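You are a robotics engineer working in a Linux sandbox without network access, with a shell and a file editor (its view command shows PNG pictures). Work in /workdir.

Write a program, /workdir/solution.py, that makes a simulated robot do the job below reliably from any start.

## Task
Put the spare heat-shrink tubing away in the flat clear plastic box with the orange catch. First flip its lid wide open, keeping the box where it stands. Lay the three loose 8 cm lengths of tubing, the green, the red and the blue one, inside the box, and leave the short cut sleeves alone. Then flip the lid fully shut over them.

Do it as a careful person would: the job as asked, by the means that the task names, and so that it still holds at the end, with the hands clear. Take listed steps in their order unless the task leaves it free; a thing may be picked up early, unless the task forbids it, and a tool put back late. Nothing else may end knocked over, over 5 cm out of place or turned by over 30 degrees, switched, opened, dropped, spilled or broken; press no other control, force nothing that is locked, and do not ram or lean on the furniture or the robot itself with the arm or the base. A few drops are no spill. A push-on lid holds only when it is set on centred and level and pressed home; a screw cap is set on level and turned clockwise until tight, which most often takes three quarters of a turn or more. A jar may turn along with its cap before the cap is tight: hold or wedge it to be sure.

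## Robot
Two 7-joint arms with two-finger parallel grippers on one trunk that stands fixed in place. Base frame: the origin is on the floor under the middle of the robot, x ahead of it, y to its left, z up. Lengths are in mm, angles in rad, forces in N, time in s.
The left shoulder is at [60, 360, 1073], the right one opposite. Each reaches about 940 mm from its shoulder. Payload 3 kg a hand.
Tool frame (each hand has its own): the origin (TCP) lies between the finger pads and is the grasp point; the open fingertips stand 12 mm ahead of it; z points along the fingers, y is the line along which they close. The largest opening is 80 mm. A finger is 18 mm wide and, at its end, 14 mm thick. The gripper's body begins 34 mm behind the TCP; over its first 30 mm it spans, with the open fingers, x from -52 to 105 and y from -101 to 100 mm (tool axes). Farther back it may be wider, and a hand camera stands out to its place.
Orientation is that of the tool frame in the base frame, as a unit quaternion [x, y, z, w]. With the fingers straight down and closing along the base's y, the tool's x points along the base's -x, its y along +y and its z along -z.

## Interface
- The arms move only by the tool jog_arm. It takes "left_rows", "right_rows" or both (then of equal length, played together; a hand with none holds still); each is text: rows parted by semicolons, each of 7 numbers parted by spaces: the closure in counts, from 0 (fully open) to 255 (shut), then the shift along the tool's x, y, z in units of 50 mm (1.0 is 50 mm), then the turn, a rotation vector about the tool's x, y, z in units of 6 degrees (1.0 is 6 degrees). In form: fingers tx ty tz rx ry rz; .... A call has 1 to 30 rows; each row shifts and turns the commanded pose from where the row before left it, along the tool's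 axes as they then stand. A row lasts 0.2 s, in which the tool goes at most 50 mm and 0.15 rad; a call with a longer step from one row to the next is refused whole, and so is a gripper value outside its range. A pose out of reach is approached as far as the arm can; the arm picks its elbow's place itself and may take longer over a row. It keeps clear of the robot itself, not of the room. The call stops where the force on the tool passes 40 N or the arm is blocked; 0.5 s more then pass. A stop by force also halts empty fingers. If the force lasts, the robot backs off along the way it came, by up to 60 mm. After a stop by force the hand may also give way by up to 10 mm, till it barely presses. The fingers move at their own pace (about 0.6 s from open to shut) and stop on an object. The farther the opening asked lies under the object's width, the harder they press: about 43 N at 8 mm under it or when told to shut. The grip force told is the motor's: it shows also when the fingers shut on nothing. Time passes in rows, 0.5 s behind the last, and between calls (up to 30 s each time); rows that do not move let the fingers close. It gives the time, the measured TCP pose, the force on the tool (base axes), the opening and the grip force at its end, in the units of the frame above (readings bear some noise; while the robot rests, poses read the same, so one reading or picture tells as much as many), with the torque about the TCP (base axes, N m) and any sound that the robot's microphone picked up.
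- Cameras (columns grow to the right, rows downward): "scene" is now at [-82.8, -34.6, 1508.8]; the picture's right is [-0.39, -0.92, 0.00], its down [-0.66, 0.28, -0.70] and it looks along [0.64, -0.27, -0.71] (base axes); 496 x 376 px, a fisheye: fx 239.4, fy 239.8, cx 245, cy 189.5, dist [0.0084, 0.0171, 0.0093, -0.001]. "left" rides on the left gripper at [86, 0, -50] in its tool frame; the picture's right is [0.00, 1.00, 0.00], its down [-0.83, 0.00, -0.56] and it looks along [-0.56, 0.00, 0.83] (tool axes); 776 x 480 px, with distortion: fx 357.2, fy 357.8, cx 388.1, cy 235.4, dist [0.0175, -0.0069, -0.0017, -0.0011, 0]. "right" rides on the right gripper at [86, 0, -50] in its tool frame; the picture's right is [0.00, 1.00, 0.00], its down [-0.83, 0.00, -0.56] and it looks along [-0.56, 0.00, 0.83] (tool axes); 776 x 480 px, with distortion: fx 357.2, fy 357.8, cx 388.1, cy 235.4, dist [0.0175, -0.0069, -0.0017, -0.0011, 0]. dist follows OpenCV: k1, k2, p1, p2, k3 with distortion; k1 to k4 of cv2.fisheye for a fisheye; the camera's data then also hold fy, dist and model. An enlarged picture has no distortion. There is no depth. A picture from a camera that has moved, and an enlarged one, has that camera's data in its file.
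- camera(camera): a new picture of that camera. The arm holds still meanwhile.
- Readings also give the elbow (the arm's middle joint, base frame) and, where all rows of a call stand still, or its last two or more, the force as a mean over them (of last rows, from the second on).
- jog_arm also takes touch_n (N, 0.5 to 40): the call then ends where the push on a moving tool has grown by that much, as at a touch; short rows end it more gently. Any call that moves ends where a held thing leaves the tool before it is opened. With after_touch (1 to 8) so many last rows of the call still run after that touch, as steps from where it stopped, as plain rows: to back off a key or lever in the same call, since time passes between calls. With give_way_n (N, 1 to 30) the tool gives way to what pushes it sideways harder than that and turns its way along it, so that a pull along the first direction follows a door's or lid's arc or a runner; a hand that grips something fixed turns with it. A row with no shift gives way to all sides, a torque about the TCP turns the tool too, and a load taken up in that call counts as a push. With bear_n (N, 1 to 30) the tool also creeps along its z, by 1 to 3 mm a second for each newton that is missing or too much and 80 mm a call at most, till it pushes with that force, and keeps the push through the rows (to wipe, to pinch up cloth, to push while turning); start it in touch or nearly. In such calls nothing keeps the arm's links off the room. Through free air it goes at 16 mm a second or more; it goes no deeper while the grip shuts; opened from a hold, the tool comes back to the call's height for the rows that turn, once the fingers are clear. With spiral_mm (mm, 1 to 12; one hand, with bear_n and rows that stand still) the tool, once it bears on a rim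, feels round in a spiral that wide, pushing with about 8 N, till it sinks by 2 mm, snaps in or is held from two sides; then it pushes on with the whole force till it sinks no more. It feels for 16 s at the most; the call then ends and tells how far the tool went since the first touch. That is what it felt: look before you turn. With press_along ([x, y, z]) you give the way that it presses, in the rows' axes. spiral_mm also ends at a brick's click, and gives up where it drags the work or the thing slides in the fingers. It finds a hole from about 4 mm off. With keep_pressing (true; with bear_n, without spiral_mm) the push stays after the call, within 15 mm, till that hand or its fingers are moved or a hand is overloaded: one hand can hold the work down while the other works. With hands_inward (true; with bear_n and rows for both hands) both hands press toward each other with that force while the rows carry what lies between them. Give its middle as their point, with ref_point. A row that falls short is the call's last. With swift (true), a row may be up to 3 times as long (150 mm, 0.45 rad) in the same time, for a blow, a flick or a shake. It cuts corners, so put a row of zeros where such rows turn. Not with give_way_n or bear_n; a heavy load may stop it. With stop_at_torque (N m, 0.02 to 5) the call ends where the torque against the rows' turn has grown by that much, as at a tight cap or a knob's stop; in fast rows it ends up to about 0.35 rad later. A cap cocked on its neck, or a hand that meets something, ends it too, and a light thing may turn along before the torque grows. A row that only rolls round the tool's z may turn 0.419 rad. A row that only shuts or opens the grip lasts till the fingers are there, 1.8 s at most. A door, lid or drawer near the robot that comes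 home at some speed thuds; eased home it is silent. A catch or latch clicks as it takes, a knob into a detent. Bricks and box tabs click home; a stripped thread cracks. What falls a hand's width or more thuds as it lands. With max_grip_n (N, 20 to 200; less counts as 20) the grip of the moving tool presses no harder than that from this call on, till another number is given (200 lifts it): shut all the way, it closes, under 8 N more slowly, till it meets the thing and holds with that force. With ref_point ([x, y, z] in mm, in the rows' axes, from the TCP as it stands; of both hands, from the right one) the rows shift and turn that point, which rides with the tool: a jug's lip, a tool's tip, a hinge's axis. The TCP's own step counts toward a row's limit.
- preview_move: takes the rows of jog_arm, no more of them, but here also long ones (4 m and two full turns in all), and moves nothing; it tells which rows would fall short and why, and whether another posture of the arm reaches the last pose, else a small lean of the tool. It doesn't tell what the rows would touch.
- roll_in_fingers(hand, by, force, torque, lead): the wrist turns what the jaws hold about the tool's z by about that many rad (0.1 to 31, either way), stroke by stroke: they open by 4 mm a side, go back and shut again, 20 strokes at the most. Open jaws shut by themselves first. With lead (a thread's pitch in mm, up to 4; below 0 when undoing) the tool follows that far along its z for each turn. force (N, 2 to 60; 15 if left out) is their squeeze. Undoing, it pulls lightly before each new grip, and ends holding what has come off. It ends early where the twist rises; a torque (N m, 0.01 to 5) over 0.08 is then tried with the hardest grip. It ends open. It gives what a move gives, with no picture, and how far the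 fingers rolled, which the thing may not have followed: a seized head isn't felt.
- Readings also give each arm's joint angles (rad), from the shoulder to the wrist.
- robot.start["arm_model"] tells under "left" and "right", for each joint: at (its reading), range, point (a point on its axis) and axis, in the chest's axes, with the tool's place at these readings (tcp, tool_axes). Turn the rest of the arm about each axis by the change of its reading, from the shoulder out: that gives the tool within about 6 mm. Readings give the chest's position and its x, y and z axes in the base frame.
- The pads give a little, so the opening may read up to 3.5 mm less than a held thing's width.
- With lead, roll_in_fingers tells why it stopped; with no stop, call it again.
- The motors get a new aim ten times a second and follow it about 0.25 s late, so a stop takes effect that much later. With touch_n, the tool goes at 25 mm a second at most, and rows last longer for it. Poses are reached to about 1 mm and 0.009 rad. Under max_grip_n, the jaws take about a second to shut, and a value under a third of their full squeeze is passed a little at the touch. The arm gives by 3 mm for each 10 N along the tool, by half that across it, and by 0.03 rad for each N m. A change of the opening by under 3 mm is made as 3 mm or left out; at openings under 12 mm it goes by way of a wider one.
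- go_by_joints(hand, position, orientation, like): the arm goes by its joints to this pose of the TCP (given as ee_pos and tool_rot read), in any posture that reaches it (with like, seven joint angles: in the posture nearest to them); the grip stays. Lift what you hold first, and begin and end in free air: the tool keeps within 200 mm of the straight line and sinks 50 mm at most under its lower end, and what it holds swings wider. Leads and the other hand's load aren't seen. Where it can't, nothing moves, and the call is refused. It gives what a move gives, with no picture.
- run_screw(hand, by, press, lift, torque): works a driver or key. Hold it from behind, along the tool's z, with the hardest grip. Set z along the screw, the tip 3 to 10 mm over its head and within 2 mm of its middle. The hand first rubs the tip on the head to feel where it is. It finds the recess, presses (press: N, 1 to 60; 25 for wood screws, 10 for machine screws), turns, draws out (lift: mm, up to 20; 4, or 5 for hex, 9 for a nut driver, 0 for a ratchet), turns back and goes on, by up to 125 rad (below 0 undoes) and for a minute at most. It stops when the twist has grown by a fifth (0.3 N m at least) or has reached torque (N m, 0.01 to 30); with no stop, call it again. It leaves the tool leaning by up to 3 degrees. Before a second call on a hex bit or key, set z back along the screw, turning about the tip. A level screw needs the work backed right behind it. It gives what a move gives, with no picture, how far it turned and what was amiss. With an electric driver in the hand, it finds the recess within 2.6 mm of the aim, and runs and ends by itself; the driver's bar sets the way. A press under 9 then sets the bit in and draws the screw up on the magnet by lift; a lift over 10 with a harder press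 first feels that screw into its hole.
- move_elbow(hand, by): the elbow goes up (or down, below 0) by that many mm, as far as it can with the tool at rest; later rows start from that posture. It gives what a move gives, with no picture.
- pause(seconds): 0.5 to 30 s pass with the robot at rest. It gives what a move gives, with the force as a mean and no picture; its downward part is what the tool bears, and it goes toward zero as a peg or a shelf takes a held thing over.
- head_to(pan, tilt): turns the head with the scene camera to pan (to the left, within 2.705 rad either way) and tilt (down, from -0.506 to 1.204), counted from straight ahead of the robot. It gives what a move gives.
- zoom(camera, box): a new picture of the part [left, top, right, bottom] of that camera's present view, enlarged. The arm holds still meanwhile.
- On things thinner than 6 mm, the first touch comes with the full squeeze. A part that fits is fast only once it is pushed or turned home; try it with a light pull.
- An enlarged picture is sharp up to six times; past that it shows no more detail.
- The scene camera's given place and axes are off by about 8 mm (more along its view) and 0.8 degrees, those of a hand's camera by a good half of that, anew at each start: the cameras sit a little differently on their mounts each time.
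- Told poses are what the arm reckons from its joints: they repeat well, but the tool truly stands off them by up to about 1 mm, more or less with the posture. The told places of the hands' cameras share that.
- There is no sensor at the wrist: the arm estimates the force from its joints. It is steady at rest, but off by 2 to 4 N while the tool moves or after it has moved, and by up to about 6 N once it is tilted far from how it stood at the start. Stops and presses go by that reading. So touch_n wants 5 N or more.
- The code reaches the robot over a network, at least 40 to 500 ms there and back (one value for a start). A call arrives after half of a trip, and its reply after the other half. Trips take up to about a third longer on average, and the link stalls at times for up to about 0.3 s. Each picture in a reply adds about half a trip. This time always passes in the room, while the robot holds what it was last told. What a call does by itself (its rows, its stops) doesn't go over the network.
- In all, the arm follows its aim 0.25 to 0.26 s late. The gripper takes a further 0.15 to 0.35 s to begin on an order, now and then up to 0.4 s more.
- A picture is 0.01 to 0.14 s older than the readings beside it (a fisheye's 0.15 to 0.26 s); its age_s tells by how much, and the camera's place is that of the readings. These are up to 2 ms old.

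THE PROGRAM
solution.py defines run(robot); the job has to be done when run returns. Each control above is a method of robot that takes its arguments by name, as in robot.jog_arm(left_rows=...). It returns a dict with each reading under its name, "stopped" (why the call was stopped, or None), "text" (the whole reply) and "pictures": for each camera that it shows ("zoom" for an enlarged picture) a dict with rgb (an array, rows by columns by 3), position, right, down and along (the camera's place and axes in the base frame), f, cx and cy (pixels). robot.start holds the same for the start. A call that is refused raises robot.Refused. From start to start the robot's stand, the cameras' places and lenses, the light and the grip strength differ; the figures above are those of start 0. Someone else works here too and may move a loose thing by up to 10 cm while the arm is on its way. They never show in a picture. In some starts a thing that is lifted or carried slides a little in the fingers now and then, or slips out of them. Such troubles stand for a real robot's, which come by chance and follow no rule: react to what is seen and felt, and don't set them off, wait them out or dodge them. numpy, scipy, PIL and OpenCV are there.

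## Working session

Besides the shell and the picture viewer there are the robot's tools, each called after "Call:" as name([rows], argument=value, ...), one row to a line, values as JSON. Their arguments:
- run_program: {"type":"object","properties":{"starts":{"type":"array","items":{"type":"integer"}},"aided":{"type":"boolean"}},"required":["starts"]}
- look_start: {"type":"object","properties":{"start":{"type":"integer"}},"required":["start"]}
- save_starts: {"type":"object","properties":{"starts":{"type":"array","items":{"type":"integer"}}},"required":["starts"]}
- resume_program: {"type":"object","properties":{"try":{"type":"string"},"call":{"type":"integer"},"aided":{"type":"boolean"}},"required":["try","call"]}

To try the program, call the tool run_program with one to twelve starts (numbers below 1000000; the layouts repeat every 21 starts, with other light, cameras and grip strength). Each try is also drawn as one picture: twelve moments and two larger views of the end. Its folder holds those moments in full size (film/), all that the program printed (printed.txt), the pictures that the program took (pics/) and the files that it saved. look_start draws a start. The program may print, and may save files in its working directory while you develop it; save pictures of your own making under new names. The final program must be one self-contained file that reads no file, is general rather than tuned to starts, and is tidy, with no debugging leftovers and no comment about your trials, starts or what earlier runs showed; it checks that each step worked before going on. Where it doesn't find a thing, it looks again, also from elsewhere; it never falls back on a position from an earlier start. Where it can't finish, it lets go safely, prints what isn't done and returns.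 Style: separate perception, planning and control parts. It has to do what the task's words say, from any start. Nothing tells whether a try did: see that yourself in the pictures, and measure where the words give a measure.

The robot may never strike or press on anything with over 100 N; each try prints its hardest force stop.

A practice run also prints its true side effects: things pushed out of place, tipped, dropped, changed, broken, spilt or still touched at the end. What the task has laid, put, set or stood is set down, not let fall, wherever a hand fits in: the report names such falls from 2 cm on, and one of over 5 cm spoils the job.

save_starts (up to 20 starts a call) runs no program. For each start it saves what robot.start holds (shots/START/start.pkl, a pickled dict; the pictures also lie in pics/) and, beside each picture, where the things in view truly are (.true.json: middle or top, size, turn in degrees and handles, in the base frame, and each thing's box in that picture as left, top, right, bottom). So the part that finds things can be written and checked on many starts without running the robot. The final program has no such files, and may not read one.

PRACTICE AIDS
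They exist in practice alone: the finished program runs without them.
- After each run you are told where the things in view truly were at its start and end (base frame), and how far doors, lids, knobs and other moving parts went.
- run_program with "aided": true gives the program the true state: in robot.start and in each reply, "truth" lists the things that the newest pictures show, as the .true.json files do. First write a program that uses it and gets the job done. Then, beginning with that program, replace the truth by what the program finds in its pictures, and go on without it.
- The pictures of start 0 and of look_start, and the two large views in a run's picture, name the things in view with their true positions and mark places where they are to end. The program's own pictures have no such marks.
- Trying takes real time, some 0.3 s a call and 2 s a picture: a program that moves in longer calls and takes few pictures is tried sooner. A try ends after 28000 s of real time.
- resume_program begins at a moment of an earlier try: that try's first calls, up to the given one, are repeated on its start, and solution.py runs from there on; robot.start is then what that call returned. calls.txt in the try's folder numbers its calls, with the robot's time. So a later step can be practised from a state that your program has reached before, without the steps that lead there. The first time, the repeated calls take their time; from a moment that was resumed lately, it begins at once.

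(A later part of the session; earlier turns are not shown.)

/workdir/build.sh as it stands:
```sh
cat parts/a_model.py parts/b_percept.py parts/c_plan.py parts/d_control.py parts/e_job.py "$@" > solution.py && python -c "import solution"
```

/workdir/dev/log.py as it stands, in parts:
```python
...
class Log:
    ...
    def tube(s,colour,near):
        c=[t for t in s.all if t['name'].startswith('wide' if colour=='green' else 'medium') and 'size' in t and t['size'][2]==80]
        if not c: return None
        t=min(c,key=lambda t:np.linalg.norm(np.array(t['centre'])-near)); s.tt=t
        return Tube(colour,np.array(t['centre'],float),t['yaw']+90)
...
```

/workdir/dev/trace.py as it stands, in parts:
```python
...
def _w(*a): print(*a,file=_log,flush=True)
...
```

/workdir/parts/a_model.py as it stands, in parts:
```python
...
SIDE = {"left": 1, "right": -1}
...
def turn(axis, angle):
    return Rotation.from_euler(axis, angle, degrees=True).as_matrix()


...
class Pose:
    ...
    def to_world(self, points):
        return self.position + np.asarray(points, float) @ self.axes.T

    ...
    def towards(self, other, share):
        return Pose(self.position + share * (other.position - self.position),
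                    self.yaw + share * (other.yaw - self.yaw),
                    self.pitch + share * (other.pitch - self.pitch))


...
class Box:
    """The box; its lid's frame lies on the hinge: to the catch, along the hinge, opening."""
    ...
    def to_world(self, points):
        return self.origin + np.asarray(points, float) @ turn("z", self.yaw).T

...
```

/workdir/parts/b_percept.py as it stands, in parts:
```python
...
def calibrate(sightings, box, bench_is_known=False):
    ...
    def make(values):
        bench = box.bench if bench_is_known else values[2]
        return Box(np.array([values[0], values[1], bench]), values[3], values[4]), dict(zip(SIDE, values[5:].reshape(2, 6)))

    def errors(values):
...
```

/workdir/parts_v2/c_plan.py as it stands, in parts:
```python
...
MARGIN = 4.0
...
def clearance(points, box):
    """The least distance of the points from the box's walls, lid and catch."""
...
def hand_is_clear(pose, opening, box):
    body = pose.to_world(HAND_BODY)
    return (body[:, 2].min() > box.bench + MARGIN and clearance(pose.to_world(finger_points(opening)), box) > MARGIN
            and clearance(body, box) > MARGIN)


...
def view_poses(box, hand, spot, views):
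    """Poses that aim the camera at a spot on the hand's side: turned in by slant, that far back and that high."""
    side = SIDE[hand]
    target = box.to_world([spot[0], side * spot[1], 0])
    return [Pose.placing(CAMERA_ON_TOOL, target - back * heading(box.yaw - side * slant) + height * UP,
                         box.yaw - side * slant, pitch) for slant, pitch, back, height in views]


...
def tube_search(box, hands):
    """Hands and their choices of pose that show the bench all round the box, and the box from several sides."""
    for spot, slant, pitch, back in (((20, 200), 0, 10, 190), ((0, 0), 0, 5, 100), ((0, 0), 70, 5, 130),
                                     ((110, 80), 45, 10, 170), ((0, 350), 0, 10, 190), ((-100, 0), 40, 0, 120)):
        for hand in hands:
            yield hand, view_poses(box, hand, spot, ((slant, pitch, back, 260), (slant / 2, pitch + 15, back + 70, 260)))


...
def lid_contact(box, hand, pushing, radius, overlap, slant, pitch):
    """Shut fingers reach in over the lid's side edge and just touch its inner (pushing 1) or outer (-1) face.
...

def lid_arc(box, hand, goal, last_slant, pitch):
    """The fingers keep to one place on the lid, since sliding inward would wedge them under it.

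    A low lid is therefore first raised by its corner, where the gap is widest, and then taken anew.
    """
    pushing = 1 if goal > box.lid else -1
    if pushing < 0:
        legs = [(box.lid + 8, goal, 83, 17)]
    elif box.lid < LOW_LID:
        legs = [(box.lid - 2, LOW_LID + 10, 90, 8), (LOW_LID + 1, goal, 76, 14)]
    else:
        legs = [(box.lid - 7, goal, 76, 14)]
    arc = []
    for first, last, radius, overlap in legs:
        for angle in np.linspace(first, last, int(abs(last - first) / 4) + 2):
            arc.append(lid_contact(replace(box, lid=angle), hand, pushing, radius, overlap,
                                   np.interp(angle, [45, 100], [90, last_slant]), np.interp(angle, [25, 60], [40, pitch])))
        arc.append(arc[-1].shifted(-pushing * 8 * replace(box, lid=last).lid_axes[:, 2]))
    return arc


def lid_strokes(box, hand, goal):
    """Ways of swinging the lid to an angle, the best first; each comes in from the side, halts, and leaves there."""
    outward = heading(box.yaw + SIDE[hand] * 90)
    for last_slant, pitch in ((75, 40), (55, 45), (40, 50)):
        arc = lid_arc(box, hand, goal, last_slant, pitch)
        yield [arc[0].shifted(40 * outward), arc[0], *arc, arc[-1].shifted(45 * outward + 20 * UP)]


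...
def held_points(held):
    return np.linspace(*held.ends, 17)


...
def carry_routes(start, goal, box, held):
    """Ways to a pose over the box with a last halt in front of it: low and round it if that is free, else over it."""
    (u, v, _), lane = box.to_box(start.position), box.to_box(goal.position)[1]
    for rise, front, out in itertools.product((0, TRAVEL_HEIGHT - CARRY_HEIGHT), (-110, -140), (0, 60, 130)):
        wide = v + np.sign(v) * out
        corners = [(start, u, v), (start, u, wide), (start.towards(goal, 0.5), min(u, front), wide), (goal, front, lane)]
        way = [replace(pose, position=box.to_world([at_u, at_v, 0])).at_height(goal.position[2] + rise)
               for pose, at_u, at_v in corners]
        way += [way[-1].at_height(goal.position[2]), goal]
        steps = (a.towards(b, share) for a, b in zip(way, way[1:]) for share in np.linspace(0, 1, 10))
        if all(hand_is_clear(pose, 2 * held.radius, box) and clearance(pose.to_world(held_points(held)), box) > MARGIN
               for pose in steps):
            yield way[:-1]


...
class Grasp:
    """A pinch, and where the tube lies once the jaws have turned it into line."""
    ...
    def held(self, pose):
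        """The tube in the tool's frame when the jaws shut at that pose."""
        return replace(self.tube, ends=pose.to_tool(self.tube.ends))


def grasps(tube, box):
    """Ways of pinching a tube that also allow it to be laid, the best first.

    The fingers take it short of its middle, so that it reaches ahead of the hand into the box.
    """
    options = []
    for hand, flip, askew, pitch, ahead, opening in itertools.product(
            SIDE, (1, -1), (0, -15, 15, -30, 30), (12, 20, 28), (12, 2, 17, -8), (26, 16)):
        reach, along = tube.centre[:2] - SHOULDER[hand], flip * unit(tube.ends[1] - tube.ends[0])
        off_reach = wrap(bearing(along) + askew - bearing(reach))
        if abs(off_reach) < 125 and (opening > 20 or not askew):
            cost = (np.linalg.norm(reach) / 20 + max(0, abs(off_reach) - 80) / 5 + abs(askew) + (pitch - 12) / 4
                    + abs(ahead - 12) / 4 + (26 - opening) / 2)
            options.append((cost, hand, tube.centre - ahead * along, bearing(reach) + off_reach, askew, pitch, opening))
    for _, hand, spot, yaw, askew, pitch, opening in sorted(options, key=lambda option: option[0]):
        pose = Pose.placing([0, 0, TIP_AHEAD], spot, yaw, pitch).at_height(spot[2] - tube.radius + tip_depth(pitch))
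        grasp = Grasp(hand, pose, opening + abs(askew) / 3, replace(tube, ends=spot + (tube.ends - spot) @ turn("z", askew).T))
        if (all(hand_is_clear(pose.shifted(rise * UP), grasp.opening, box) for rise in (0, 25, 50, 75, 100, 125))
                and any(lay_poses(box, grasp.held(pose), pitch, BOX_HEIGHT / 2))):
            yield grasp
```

```bash
cd /workdir; python - <<'E'
def sub(f,a,b):
    s=open(f).read(); assert s.count(a)==1,(f,a,s.count(a)); open(f,'w').write(s.replace(a,b))
B,P='parts/b_percept.py','parts/c_plan.py'
sub(B,'''        return Box(np.array([values[0], values[1], bench]), values[3], values[4]), dict(zip(SIDE, values[5:].reshape(2, 6)))
''','''        mounts = dict(zip(SIDE, values[5:].reshape(2, 6)))
        return Box(np.array([values[0], values[1], bench]), values[3], values[4]), mounts
''')
sub(P,'''        for hand in hands:
            yield hand, view_poses(box, hand, spot, ((slant, pitch, back, 260), (slant / 2, pitch + 15, back + 70, 260)))
''','''        views = (slant, pitch, back, 260), (slant / 2, pitch + 15, back + 70, 260)
        for hand in hands:
            yield hand, view_poses(box, hand, spot, views)
''')
sub(P,'''            arc.append(lid_contact(replace(box, lid=angle), hand, pushing, radius, overlap,
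                                   np.interp(angle, [45, 100], [90, last_slant]), np.interp(angle, [25, 60], [40, pitch])))
''','''            slant, pitch = np.interp(angle, [45, 100], [90, last_slant]), np.interp(angle, [25, 60], [40, last_pitch])
            arc.append(lid_contact(replace(box, lid=angle), hand, pushing, radius, overlap, slant, pitch))
''')
sub(P,"def lid_arc(box, hand, goal, last_slant, pitch):","def lid_arc(box, hand, goal, last_slant, last_pitch):")
sub(P,'''    for last_slant, pitch in ((75, 40), (55, 45), (40, 50)):
        arc = lid_arc(box, hand, goal, last_slant, pitch)
''','''    for last_slant, last_pitch in ((75, 40), (55, 45), (40, 50)):
        arc = lid_arc(box, hand, goal, last_slant, last_pitch)
''')
sub(P,'''        if all(hand_is_clear(pose, 2 * held.radius, box) and clearance(pose.to_world(held_points(held)), box) > MARGIN
               for pose in steps):
''','''        if all(hand_is_clear(pose, 2 * held.radius, box) and tube_is_clear(pose, held, box) for pose in steps):
''') if 0 else None
sub(P,'''        grasp = Grasp(hand, pose, opening + abs(askew) / 3, replace(tube, ends=spot + (tube.ends - spot) @ turn("z", askew).T))
''','''        aligned = replace(tube, ends=spot + (tube.ends - spot) @ turn("z", askew).T)
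        grasp = Grasp(hand, pose, opening + abs(askew) / 3, aligned)
''')
E
awk 'length>120{print FILENAME": "FNR": "$0}' parts/*.py
```

```text
parts/c_plan.py: 190:         corners = [(start, u, v), (start, u, wide), (start.towards(goal, 0.5), min(u, front), wide), (goal, front, lane)]
```

```bash
cd /workdir; python - <<'E'
def sub(f,a,b):
    s=open(f).read(); assert s.count(a)==1,(f,a,s.count(a)); open(f,'w').write(s.replace(a,b))
sub('parts/c_plan.py','''        wide = v + np.sign(v) * out
        corners = [(start, u, v), (start, u, wide), (start.towards(goal, 0.5), min(u, front), wide), (goal, front, lane)]
''','''        wide, half_turned = v + np.sign(v) * out, start.towards(goal, 0.5)
        corners = [(start, u, v), (start, u, wide), (half_turned, min(u, front), wide), (goal, front, lane)]
''')
E
cat > dev/moved.py <<'E'

# dev harness: spoil the box's believed place, as if it had just been moved
_n={}
def _spoil(name,shifts):
    f=getattr(Job,name)
    def g(self,*a,**k):
        i=_n[name]=_n.get(name,-1)+1
        if i in shifts:
            u,v,y=shifts[i]; self.box=replace(self.box,origin=self.box.origin+[u,v,0],yaw=self.box.yaw+y); _w('--- spoil',name,i)
        return f(self,*a,**k)
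    setattr(Job,name,g)
_spoil('hold_box',{0:(60,-50,8),2:(-50,60,-10)}); _spoil('lay',{0:(40,60,10),2:(-60,-50,0)}); _spoil('press_lid',{0:(-40,70,0)})
E
sh build.sh dev/trace.py dev/moved.py; rm -f log.txt
```

```text
(no output)
```

Call:
run_program(starts=[7,6])

```text
start 7: the program ran to its end; ended at 250 s after 206 calls; force stops 0; side effects: none; picture: runs/023_start7/film.png
truly, at the start (base frame, mm): tubing box lid middle [701.0, 50.0, 841.0], turned to 18.6 degrees (shut 0.0, open 110.0); wide heat-shrink tubing middle [720.0, -170.0, 803.0], turned -90.0 degrees; tubing box top [700.0, 50.0, 802.0], turned -90.0 degrees; medium heat-shrink tubing middle [720.0, 270.0, 803.0], turned -90.0 degrees; medium heat-shrink tubing middle [800.0, -110.0, 803.0], turned 0.0 degrees; wide heat-shrink tubing middle [666.0, 52.0, 806.0], turned 1.0 degrees; tubing box middle [700.0, 50.0, 812.0], turned -90.0 degrees; narrow heat-shrink tubing middle [717.0, 46.0, 804.0], turned 1.0 degrees; narrow heat-shrink tubing middle [729.0, 51.0, 804.0], turned 0.0 degrees; tweezers leaf middle [873.0, -216.0, 807.0], turned to 5.0 degrees (shut 5.0, open 0.0); curved tweezers middle [873.0, -216.0, 803.0], turned -90.0 degrees; fine heat-shrink sleeve middle [860.0, -302.0, 803.0], turned -15.0 degrees; thin heat-shrink sleeve middle [866.0, -332.0, 803.0], turned -125.0 degrees; thin heat-shrink sleeve middle [888.0, -302.0, 803.0], turned -70.0 degrees; wide heat-shrink sleeve middle [884.0, -372.0, 805.0], turned -80.0 degrees
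truly, at the end (base frame, mm): tubing box lid middle [708.0, 53.0, 825.0], turned to -0.0 degrees (shut 0.0, open 110.0); wide heat-shrink tubing middle [709.0, 32.0, 809.0], turned -48.0 degrees; tubing box top [709.0, 53.0, 802.0], turned -91.0 degrees; medium heat-shrink tubing middle [708.0, 67.0, 811.0], turned -59.0 degrees; medium heat-shrink tubing middle [712.0, 52.0, 808.0], turned -45.0 degrees; tubing box middle [709.0, 53.0, 812.0], turned -91.0 degrees; wide heat-shrink tubing middle [675.0, 55.0, 806.0], turned 0.0 degrees; narrow heat-shrink tubing middle [726.0, 49.0, 804.0], turned 1.0 degrees; narrow heat-shrink tubing middle [739.0, 54.0, 804.0], turned 0.0 degrees; tweezers leaf middle [873.0, -216.0, 807.0], turned to 5.0 degrees (shut 5.0, open 0.0); curved tweezers middle [873.0, -216.0, 803.0], turned -90.0 degrees; flux brush middle [909.0, 95.0, 807.0], turned -28.0 degrees; fine heat-shrink sleeve middle [860.0, -302.0, 803.0], turned -15.0 degrees; thin heat-shrink sleeve middle [888.0, -302.0, 803.0], turned -70.0 degrees; thin heat-shrink sleeve middle [866.0, -332.0, 803.0], turned -125.0 degrees; bus buffer chip middle [979.0, -231.0, 811.0], turned -90.0 degrees
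truly, parts that move: tubing box lid turns from 0 (shut) to 110 (open) degrees: 18.6 at the start, -0 to 105.8 on the way, -0 at the end; tweezers leaf turns from 5 (shut) to 0 (open) degrees: 5 at the start, 5 to 5 on the way, 5 at the end; upright blue capacitor turns from 0 (shut) to 68 (open) degrees: -0 at the start, -0 to -0 on the way, -0 at the end; phase trimmer wheel turns from -130 (shut) to 130 (open) degrees: -0 at the start, -0 to -0 on the way, -0 at the end
Could not open the lid: the box has moved
Could not shut the lid: the box has moved
Could not shut the lid: the box has moved
Done: the three tubes lie in the box and its lid is shut.

start 6: the program ran to its end; ended at 334 s after 207 calls; force stops 0; side effects: none; picture: runs/023_start6/film.png
truly, at the start (base frame, mm): tubing box lid middle [751.0, -50.0, 841.0], turned to 18.6 degrees (shut 0.0, open 110.0); wide heat-shrink tubing middle [770.0, -270.0, 803.0], turned -90.0 degrees; tubing box top [750.0, -50.0, 802.0], turned -90.0 degrees; medium heat-shrink tubing middle [770.0, 170.0, 803.0], turned -90.0 degrees; medium heat-shrink tubing middle [850.0, -210.0, 803.0], turned 0.0 degrees
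truly, at the end (base frame, mm): tubing box lid middle [757.0, -50.0, 825.0], turned to -0.0 degrees (shut 0.0, open 110.0); wide heat-shrink tubing middle [757.0, -68.0, 811.0], turned -59.0 degrees; tubing box top [759.0, -50.0, 802.0], turned -90.0 degrees; medium heat-shrink tubing middle [758.0, -34.0, 811.0], turned -58.0 degrees; medium heat-shrink tubing middle [758.0, -52.0, 811.0], turned -59.0 degrees; tubing box middle [759.0, -50.0, 812.0], turned -90.0 degrees; wide heat-shrink tubing middle [724.0, -48.0, 806.0], turned 1.0 degrees; narrow heat-shrink tubing middle [775.0, -53.0, 804.0], turned 1.0 degrees; narrow heat-shrink tubing middle [788.0, -49.0, 804.0], turned 0.0 degrees; tweezers leaf middle [923.0, -316.0, 807.0], turned to 5.0 degrees (shut 5.0, open 0.0); curved tweezers middle [923.0, -316.0, 803.0], turned -90.0 degrees; video chip middle [1009.0, -228.0, 811.0], turned -90.0 degrees; flux brush middle [959.0, -5.0, 807.0], turned -28.0 degrees; thin heat-shrink sleeve middle [938.0, -402.0, 803.0], turned -70.0 degrees; phase trimmer wheel middle [1036.0, -300.0, 810.0], turned to -0.0 degrees (shut -130.0, open 130.0); bus buffer chip middle [1029.0, -331.0, 811.0], turned -90.0 degrees
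truly, parts that move: tubing box lid turns from 0 (shut) to 110 (open) degrees: 18.6 at the start, -0 to 105.7 on the way, -0 at the end; tweezers leaf turns from 5 (shut) to 0 (open) degrees: 5 at the start, 5 to 5 on the way, 5 at the end; upright blue capacitor turns from 0 (shut) to 68 (open) degrees: -0 at the start, -0 to -0 on the way, -0 at the end; phase trimmer wheel turns from -130 (shut) to 130 (open) degrees: -0 at the start, -0 to -0 on the way, -0 at the end
Could not open the lid: the box has moved
Could not shut the lid: the box has moved
Could not shut the lid: the box has moved
Done: the three tubes lie in the box and its lid is shut.
```

```bash
cd /workdir; sh build.sh; rm -f log.txt; wc -l solution.py; awk 'length>120' solution.py; grep -nE "open\(|pickle|truth|import " solution.py; sed -n '/^TRIES/,$p' solution.py
```

```text
1146 solution.py
9:import itertools
10:from dataclasses import dataclass, replace
11:from functools import partial
13:import cv2
14:import numpy as np
15:from scipy.optimize import least_squares
16:from scipy.spatial.transform import Rotation
TRIES = 5
WIDE_OPEN = 100.0
NEARLY_SHUT = 25.0
AJAR = 5.0
SHUT = 1.4
HOLD_FORCE = 6.0
PRESS_FORCES = (10.0, 15.0, 20.0, 25.0, 30.0)
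HOVER = 60.0
# Fingertip heights at release over what the box holds, by the number of tubes already laid.
LAY_HEIGHTS = (11.0, 12.0, 17.0)


class Job:
    def __init__(self, robot):
        self.link = Link(robot)
        self.arms = {hand: Arm(self.link, hand) for hand in SIDE}
        self.eyes = {hand: Eye(arm) for hand, arm in self.arms.items()}
        self.box = None
        self.sightings = []
        self.inside = set()

    def persist(self, task, step):
        """Tries a step until it works, leading with either hand in turn; tells whether it did."""
        for hand in itertools.islice(itertools.cycle(("right", "left")), TRIES):
            try:
                step(hand)
                return True
            except (Setback, self.link.robot.Refused) as setback:
                print(f"Could not {task}: {setback}")
                self.let_go()
        return False

    # ---- getting about ----

    def go(self, hand, choices, short=0):
        """Takes a hand to the first of the poses that it can reach, or that far short of it; returns that pose."""
        arm = self.arms[hand]
        for pose in choices:
            halt = pose.backed(short)
            near = np.linalg.norm(arm.position - halt.position) < 25 and abs(arm.pose.yaw - halt.yaw) < 10
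            way = [halt] if near else route(arm.pose, halt, self.box.bench)
            if arm.can_reach(way + [pose]):
                arm.move(way)
                return pose
        raise Setback(f"the {hand} hand cannot reach its place")

    def watch_from(self, hand, views):
        self.arms[hand].opening = FULL_OPENING
        self.go(hand, views)

    def park(self, hand):
        self.watch_from(hand, far_views(self.box, hand))

    def let_go(self):
        """Sets down whatever is held and draws both hands back and up."""
        for arm in self.arms.values() if self.box else ():
            try:
                if arm.holds_something:
                    arm.feel(arm.pose.at_height(self.box.bench + tip_depth(arm.pose.pitch)))
                    arm.grip(RELEASE_OPENING)
                if arm.position[2] < self.box.bench + TRAVEL_HEIGHT - 10:
                    back = arm.pose.backed(45 if arm.pose.pitch > 22 else 0).shifted(3 * UP)
                    arm.move([back, back.at_height(max(back.position[2], self.box.bench + TRAVEL_HEIGHT))], NEAR_SPEED)
            except (Setback, self.link.robot.Refused) as setback:
                print(f"Could not draw back: {setback}")

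    # ---- finding the box ----

    def discover(self):
        """A rough box, seen from where the hands stand or from other places over the bench."""
        searches = [[None] + box_search(hand, arm.position[2]) for hand, arm in self.arms.items()]
        for poses in zip(*searches):
            for (hand, arm), pose in zip(self.arms.items(), poses):
                if pose and arm.can_reach([pose]):
                    arm.move([pose])
                if found := self.eyes[hand].spot_box():
                    return found[1]
        raise Setback("no box with an orange catch is in sight")

    def survey(self, lead):
        """Measures the box, and with it how the cameras sit, from three sides with each hand."""
        self.box, self.sightings = self.discover(), []
        other = OTHER[lead]
        for hand, views in ((lead, far_views), (other, top_views), (other, side_views), (other, far_views),
                            (lead, top_views), (lead, side_views)):
            self.watch_from(hand, views(self.box, hand))
            if found := self.eyes[hand].spot_box(self.box):
                self.sightings.append((hand, found[0].told_camera, found[2]))
        if len(self.sightings) < 5 or self.calibrate(self.box, bench_is_known=False) > 1.5:
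            raise Setback("the views of the box do not agree")

    def calibrate(self, guess, bench_is_known):
        self.box, mounts, error = calibrate(self.sightings, guess, bench_is_known)
        for hand, mount in mounts.items():
            self.eyes[hand].mount = mount
        return error

    def measure_box(self, hand):
        """Measures the box from where the hand stands; tells whether it was seen well."""
        if found := self.eyes[hand].spot_box(self.box, self.box.bench):
            picture, rough, spots = found
            box, error = refine_box(picture.camera, rough, spots, self.box.bench)
            if error < 2.0:
                self.box = box
                return True
        return False

    def watch_box(self, hand, views=side_views):
        """Measures the box from the first of those views that shows it."""
        choices = views(self.box, hand)
        for first in range(len(choices)):
            self.watch_from(hand, choices[first:])
            if self.measure_box(hand):
                return
        raise Setback(f"the {hand} hand does not see the box standing there")

    def follow_box(self, watcher):
        """Measures the box anew with the hand that is not at work; returns how far it has moved."""
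        before = self.box
        if not self.measure_box(watcher):
            self.watch_box(watcher, far_views)
        return self.box.moved_from(before)

    # ---- the lid ----

    def approach(self, hand, choices):
        """Brings a hand nearly to a pose on the box; the other sees twice that the box has stayed put."""
        pose = self.go(hand, choices, short=110)
        for gap, speed in ((60, CARRY_SPEED), (18, NEAR_SPEED)):
            if self.follow_box(OTHER[hand]) > 4:
                raise Setback("the box has moved")
            self.arms[hand].move([pose.backed(gap)], speed)
        return pose

    def hold_box(self, hand):
        """Presses the box to the bench by its rim; the touch also gives its true height."""
        arm = self.arms[hand]
        arm.opening = FULL_OPENING
        pose = self.approach(hand, hold_poses(self.box, hand))
        arm.move([pose.backed(14), pose.shifted(6 * UP)], NEAR_SPEED)
        if not arm.feel(pose.shifted(-8 * UP)):
            raise Setback("the finger did not meet the box's rim")
        box = replace(self.box, origin=self.box.origin + (arm.position[2] - pose.position[2]) * UP)
        arm.bear(HOLD_FORCE, keep=True)
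        self.calibrate(box, bench_is_known=True)
        self.box = box
        self.follow_box(OTHER[hand])
        return pose

    def stroke_lid(self, hand, goal):
        arm = self.arms[hand]
        for stroke in lid_strokes(self.box, hand, goal):
            if arm.can_reach(route(arm.pose, stroke[0], self.box.bench) + stroke[1::4] + stroke[-2:]):
                arm.opening = 0
                arm.move(route(arm.pose, stroke[0], self.box.bench))
                arm.move(stroke[1:], NEAR_SPEED)
                self.box = replace(self.box, lid=goal)
                return
        raise Setback(f"the {hand} hand cannot follow the lid")

    def swing_lid(self, hand, goal):
        """One hand swings the lid while the other keeps the box where it stands."""
        holder = self.arms[OTHER[hand]]
        hold = self.hold_box(holder.hand)
        self.stroke_lid(hand, goal)
        holder.move([holder.pose.shifted(4 * UP), hold.backed(14), hold.backed(35)], NEAR_SPEED)
        self.park(holder.hand)
        self.watch_box(hand)

    def open_lid(self, hand):
        self.park(OTHER[hand])
        self.watch_box(hand)
        if self.box.lid < WIDE_OPEN:
            self.swing_lid(hand, LID_STOP)
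        if self.box.lid < WIDE_OPEN:
            raise Setback(f"it stands at {self.box.lid:.0f} degrees")

    def press_lid(self, hand):
        """Presses beside the catch, harder by steps, until it clicks."""
        arm = self.arms[hand]
        arm.opening = 0
        pose = self.approach(hand, press_poses(self.box))
        if not arm.feel(pose.backed(-6)) or arm.position[2] > pose.position[2] + 8:
            raise Setback("the fingers did not meet the lid on its catch")
        for force in PRESS_FORCES:
            if not self.link.clicked:
                arm.bear(force)
        if not self.link.clicked:
            arm.shove(6)
        arm.move([arm.pose.shifted(25 * UP)], NEAR_SPEED)

    def shut_lid(self, hand):
        self.park(OTHER[hand])
        self.watch_box(hand)
        if self.box.lid > LOW_LID:
            self.swing_lid(hand, NEARLY_SHUT)
        if self.box.lid > LOW_LID:
            raise Setback(f"it stands at {self.box.lid:.0f} degrees")
        if self.box.lid > AJAR + 2:
            self.stroke_lid(hand, AJAR)
        if self.box.lid > SHUT:
            self.press_lid(hand)
            self.watch_box(hand)
        if self.box.lid > SHUT:
            raise Setback(f"it is ajar by {self.box.lid:.1f} degrees")

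    # ---- the tubes ----

    def search(self, finder, lead):
        """Looks round for a tube, with one hand after the other."""
        for hand, views in tube_search(self.box, (lead, OTHER[lead])):
            self.park(OTHER[hand])
            try:
                self.watch_from(hand, views)
            except Setback:
                continue
            if tube := finder.find(self.eyes[hand].look(), self.box):
                return tube
        raise Setback("it is nowhere to be seen")

    def hover(self, tube):
        """Brings a hand over the tube, ready to pinch it."""
        for grasp in itertools.islice(grasps(tube, self.box), 30):
            arm, above = self.arms[grasp.hand], grasp.pose.shifted(HOVER * UP)
            if np.linalg.norm(self.arms[OTHER[arm.hand]].position - self.box.origin) < 300:
                self.park(OTHER[arm.hand])
            way = route(arm.pose, above, self.box.bench)
            if arm.can_reach(way + [grasp.pose]):
                arm.opening = grasp.opening
                arm.move(way)
                return grasp
        raise Setback("no hand can get at it")

    def pick(self, finder, tube):
        """Pinches the tube after a last look from close by; returns the hand and the tube in its frame."""
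        for _ in range(3):
            grasp = self.hover(tube)
            expected, tube = tube, finder.find(self.eyes[grasp.hand].look(), self.box)
            if tube is None:
                raise Setback("it no longer lies where it was seen")
            if tube.moved_from(expected) < 5:
                break
        else:
            raise Setback("its place does not settle")
        arm, shift = self.arms[grasp.hand], (tube.centre - expected.centre) * [1, 1, 0]
        pose = grasp.pose.shifted(shift)
        arm.move([pose.shifted(30 * UP), pose.shifted(7 * UP)], NEAR_SPEED)
        if arm.feel(pose.shifted(-4 * UP)):
            arm.move([arm.pose.shifted(0.4 * UP)])
        arm.grip(0)
        if not arm.holds_something:
            arm.grip(grasp.opening)
            raise Setback("the fingers did not get hold of it")
        return arm, grasp.held(arm.pose.shifted(-shift))

    def plan_lay(self, arm, held):
        """A pose in the box, the pose over it and the way to the halt in front."""
        height = LAY_HEIGHTS[len(self.inside)]
        for lay in itertools.islice(lay_poses(self.box, held, arm.pose.pitch, height), 8):
            over = lifted(lay, held, self.box.bench + CARRY_HEIGHT)
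            for way in itertools.islice(carry_routes(arm.pose, over, self.box, held), 2):
                if arm.can_reach(way + [over, lay]):
                    return lay, over, way
        raise Setback("there is no free way into the box")

    def lay(self, arm, held):
        """Carries the tube low to the box, checks both once more and sets it down inside."""
        arm.move(self.plan_lay(arm, held)[2], CARRY_SPEED)
        self.follow_box(OTHER[arm.hand])
        slide = slide_in_hand(self.eyes[arm.hand].look(), replace(held, ends=arm.pose.to_world(held.ends)))
        if slide is None or not arm.holds_something:
            raise Setback("it is not in the fingers as it was taken")
        if np.linalg.norm(slide) > 6:
            held = replace(held, ends=held.ends + slide @ arm.axes)
        lay, over, way = self.plan_lay(arm, held)
        arm.move(way + [over, over.towards(lay, 0.4)], NEAR_SPEED)
        arm.feel(lay)
        arm.grip(RELEASE_OPENING)
        arm.move([over], NEAR_SPEED)

    def look_inside(self, hand):
        self.park(OTHER[hand])
        self.watch_box(hand, top_views)
        picture = self.eyes[hand].look(box_outline(replace(self.box, lid=0.0)))
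        self.inside = {colour for colour in TUBE_RADIUS if lies_inside(picture, self.box, colour)}

    def put_away(self, colour, lead):
        self.watch_box(OTHER[lead], far_views)
        finder = TubeFinder(colour)
        tube = self.search(finder, lead)
        if self.box.holds(tube):
            self.inside.add(colour)
            return
        arm, held = self.pick(finder, tube)
        self.lay(arm, held)
        self.look_inside(arm.hand)
        if colour not in self.inside:
            raise Setback("it has not come to lie within the walls")

    # ---- all of it ----

    def do(self):
        """Returns what is left undone."""
        if not self.persist("find the box", self.survey):
            return "the box was not found, so nothing was put away"
        if not self.persist("open the lid", self.open_lid):
            return "the lid is not wide open, and nothing was put away"
        for colour in 2 * list(TUBE_RADIUS):
            if colour not in self.inside:
                self.persist(f"put the {colour} tube away", partial(self.put_away, colour))
        if missing := [colour for colour in TUBE_RADIUS if colour not in self.inside]:
            return f"tubing is still outside the box ({', '.join(missing)}), so the lid was left open"
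        if not self.persist("shut the lid", self.shut_lid):
            return "the tubes are in the box, but its lid is not fully shut"
        return None


def run(robot):
    job = Job(robot)
    try:
        undone = job.do()
    finally:
        job.let_go()
    print(f"Not done: {undone}." if undone else "Done: the three tubes lie in the box and its lid is shut.")
```

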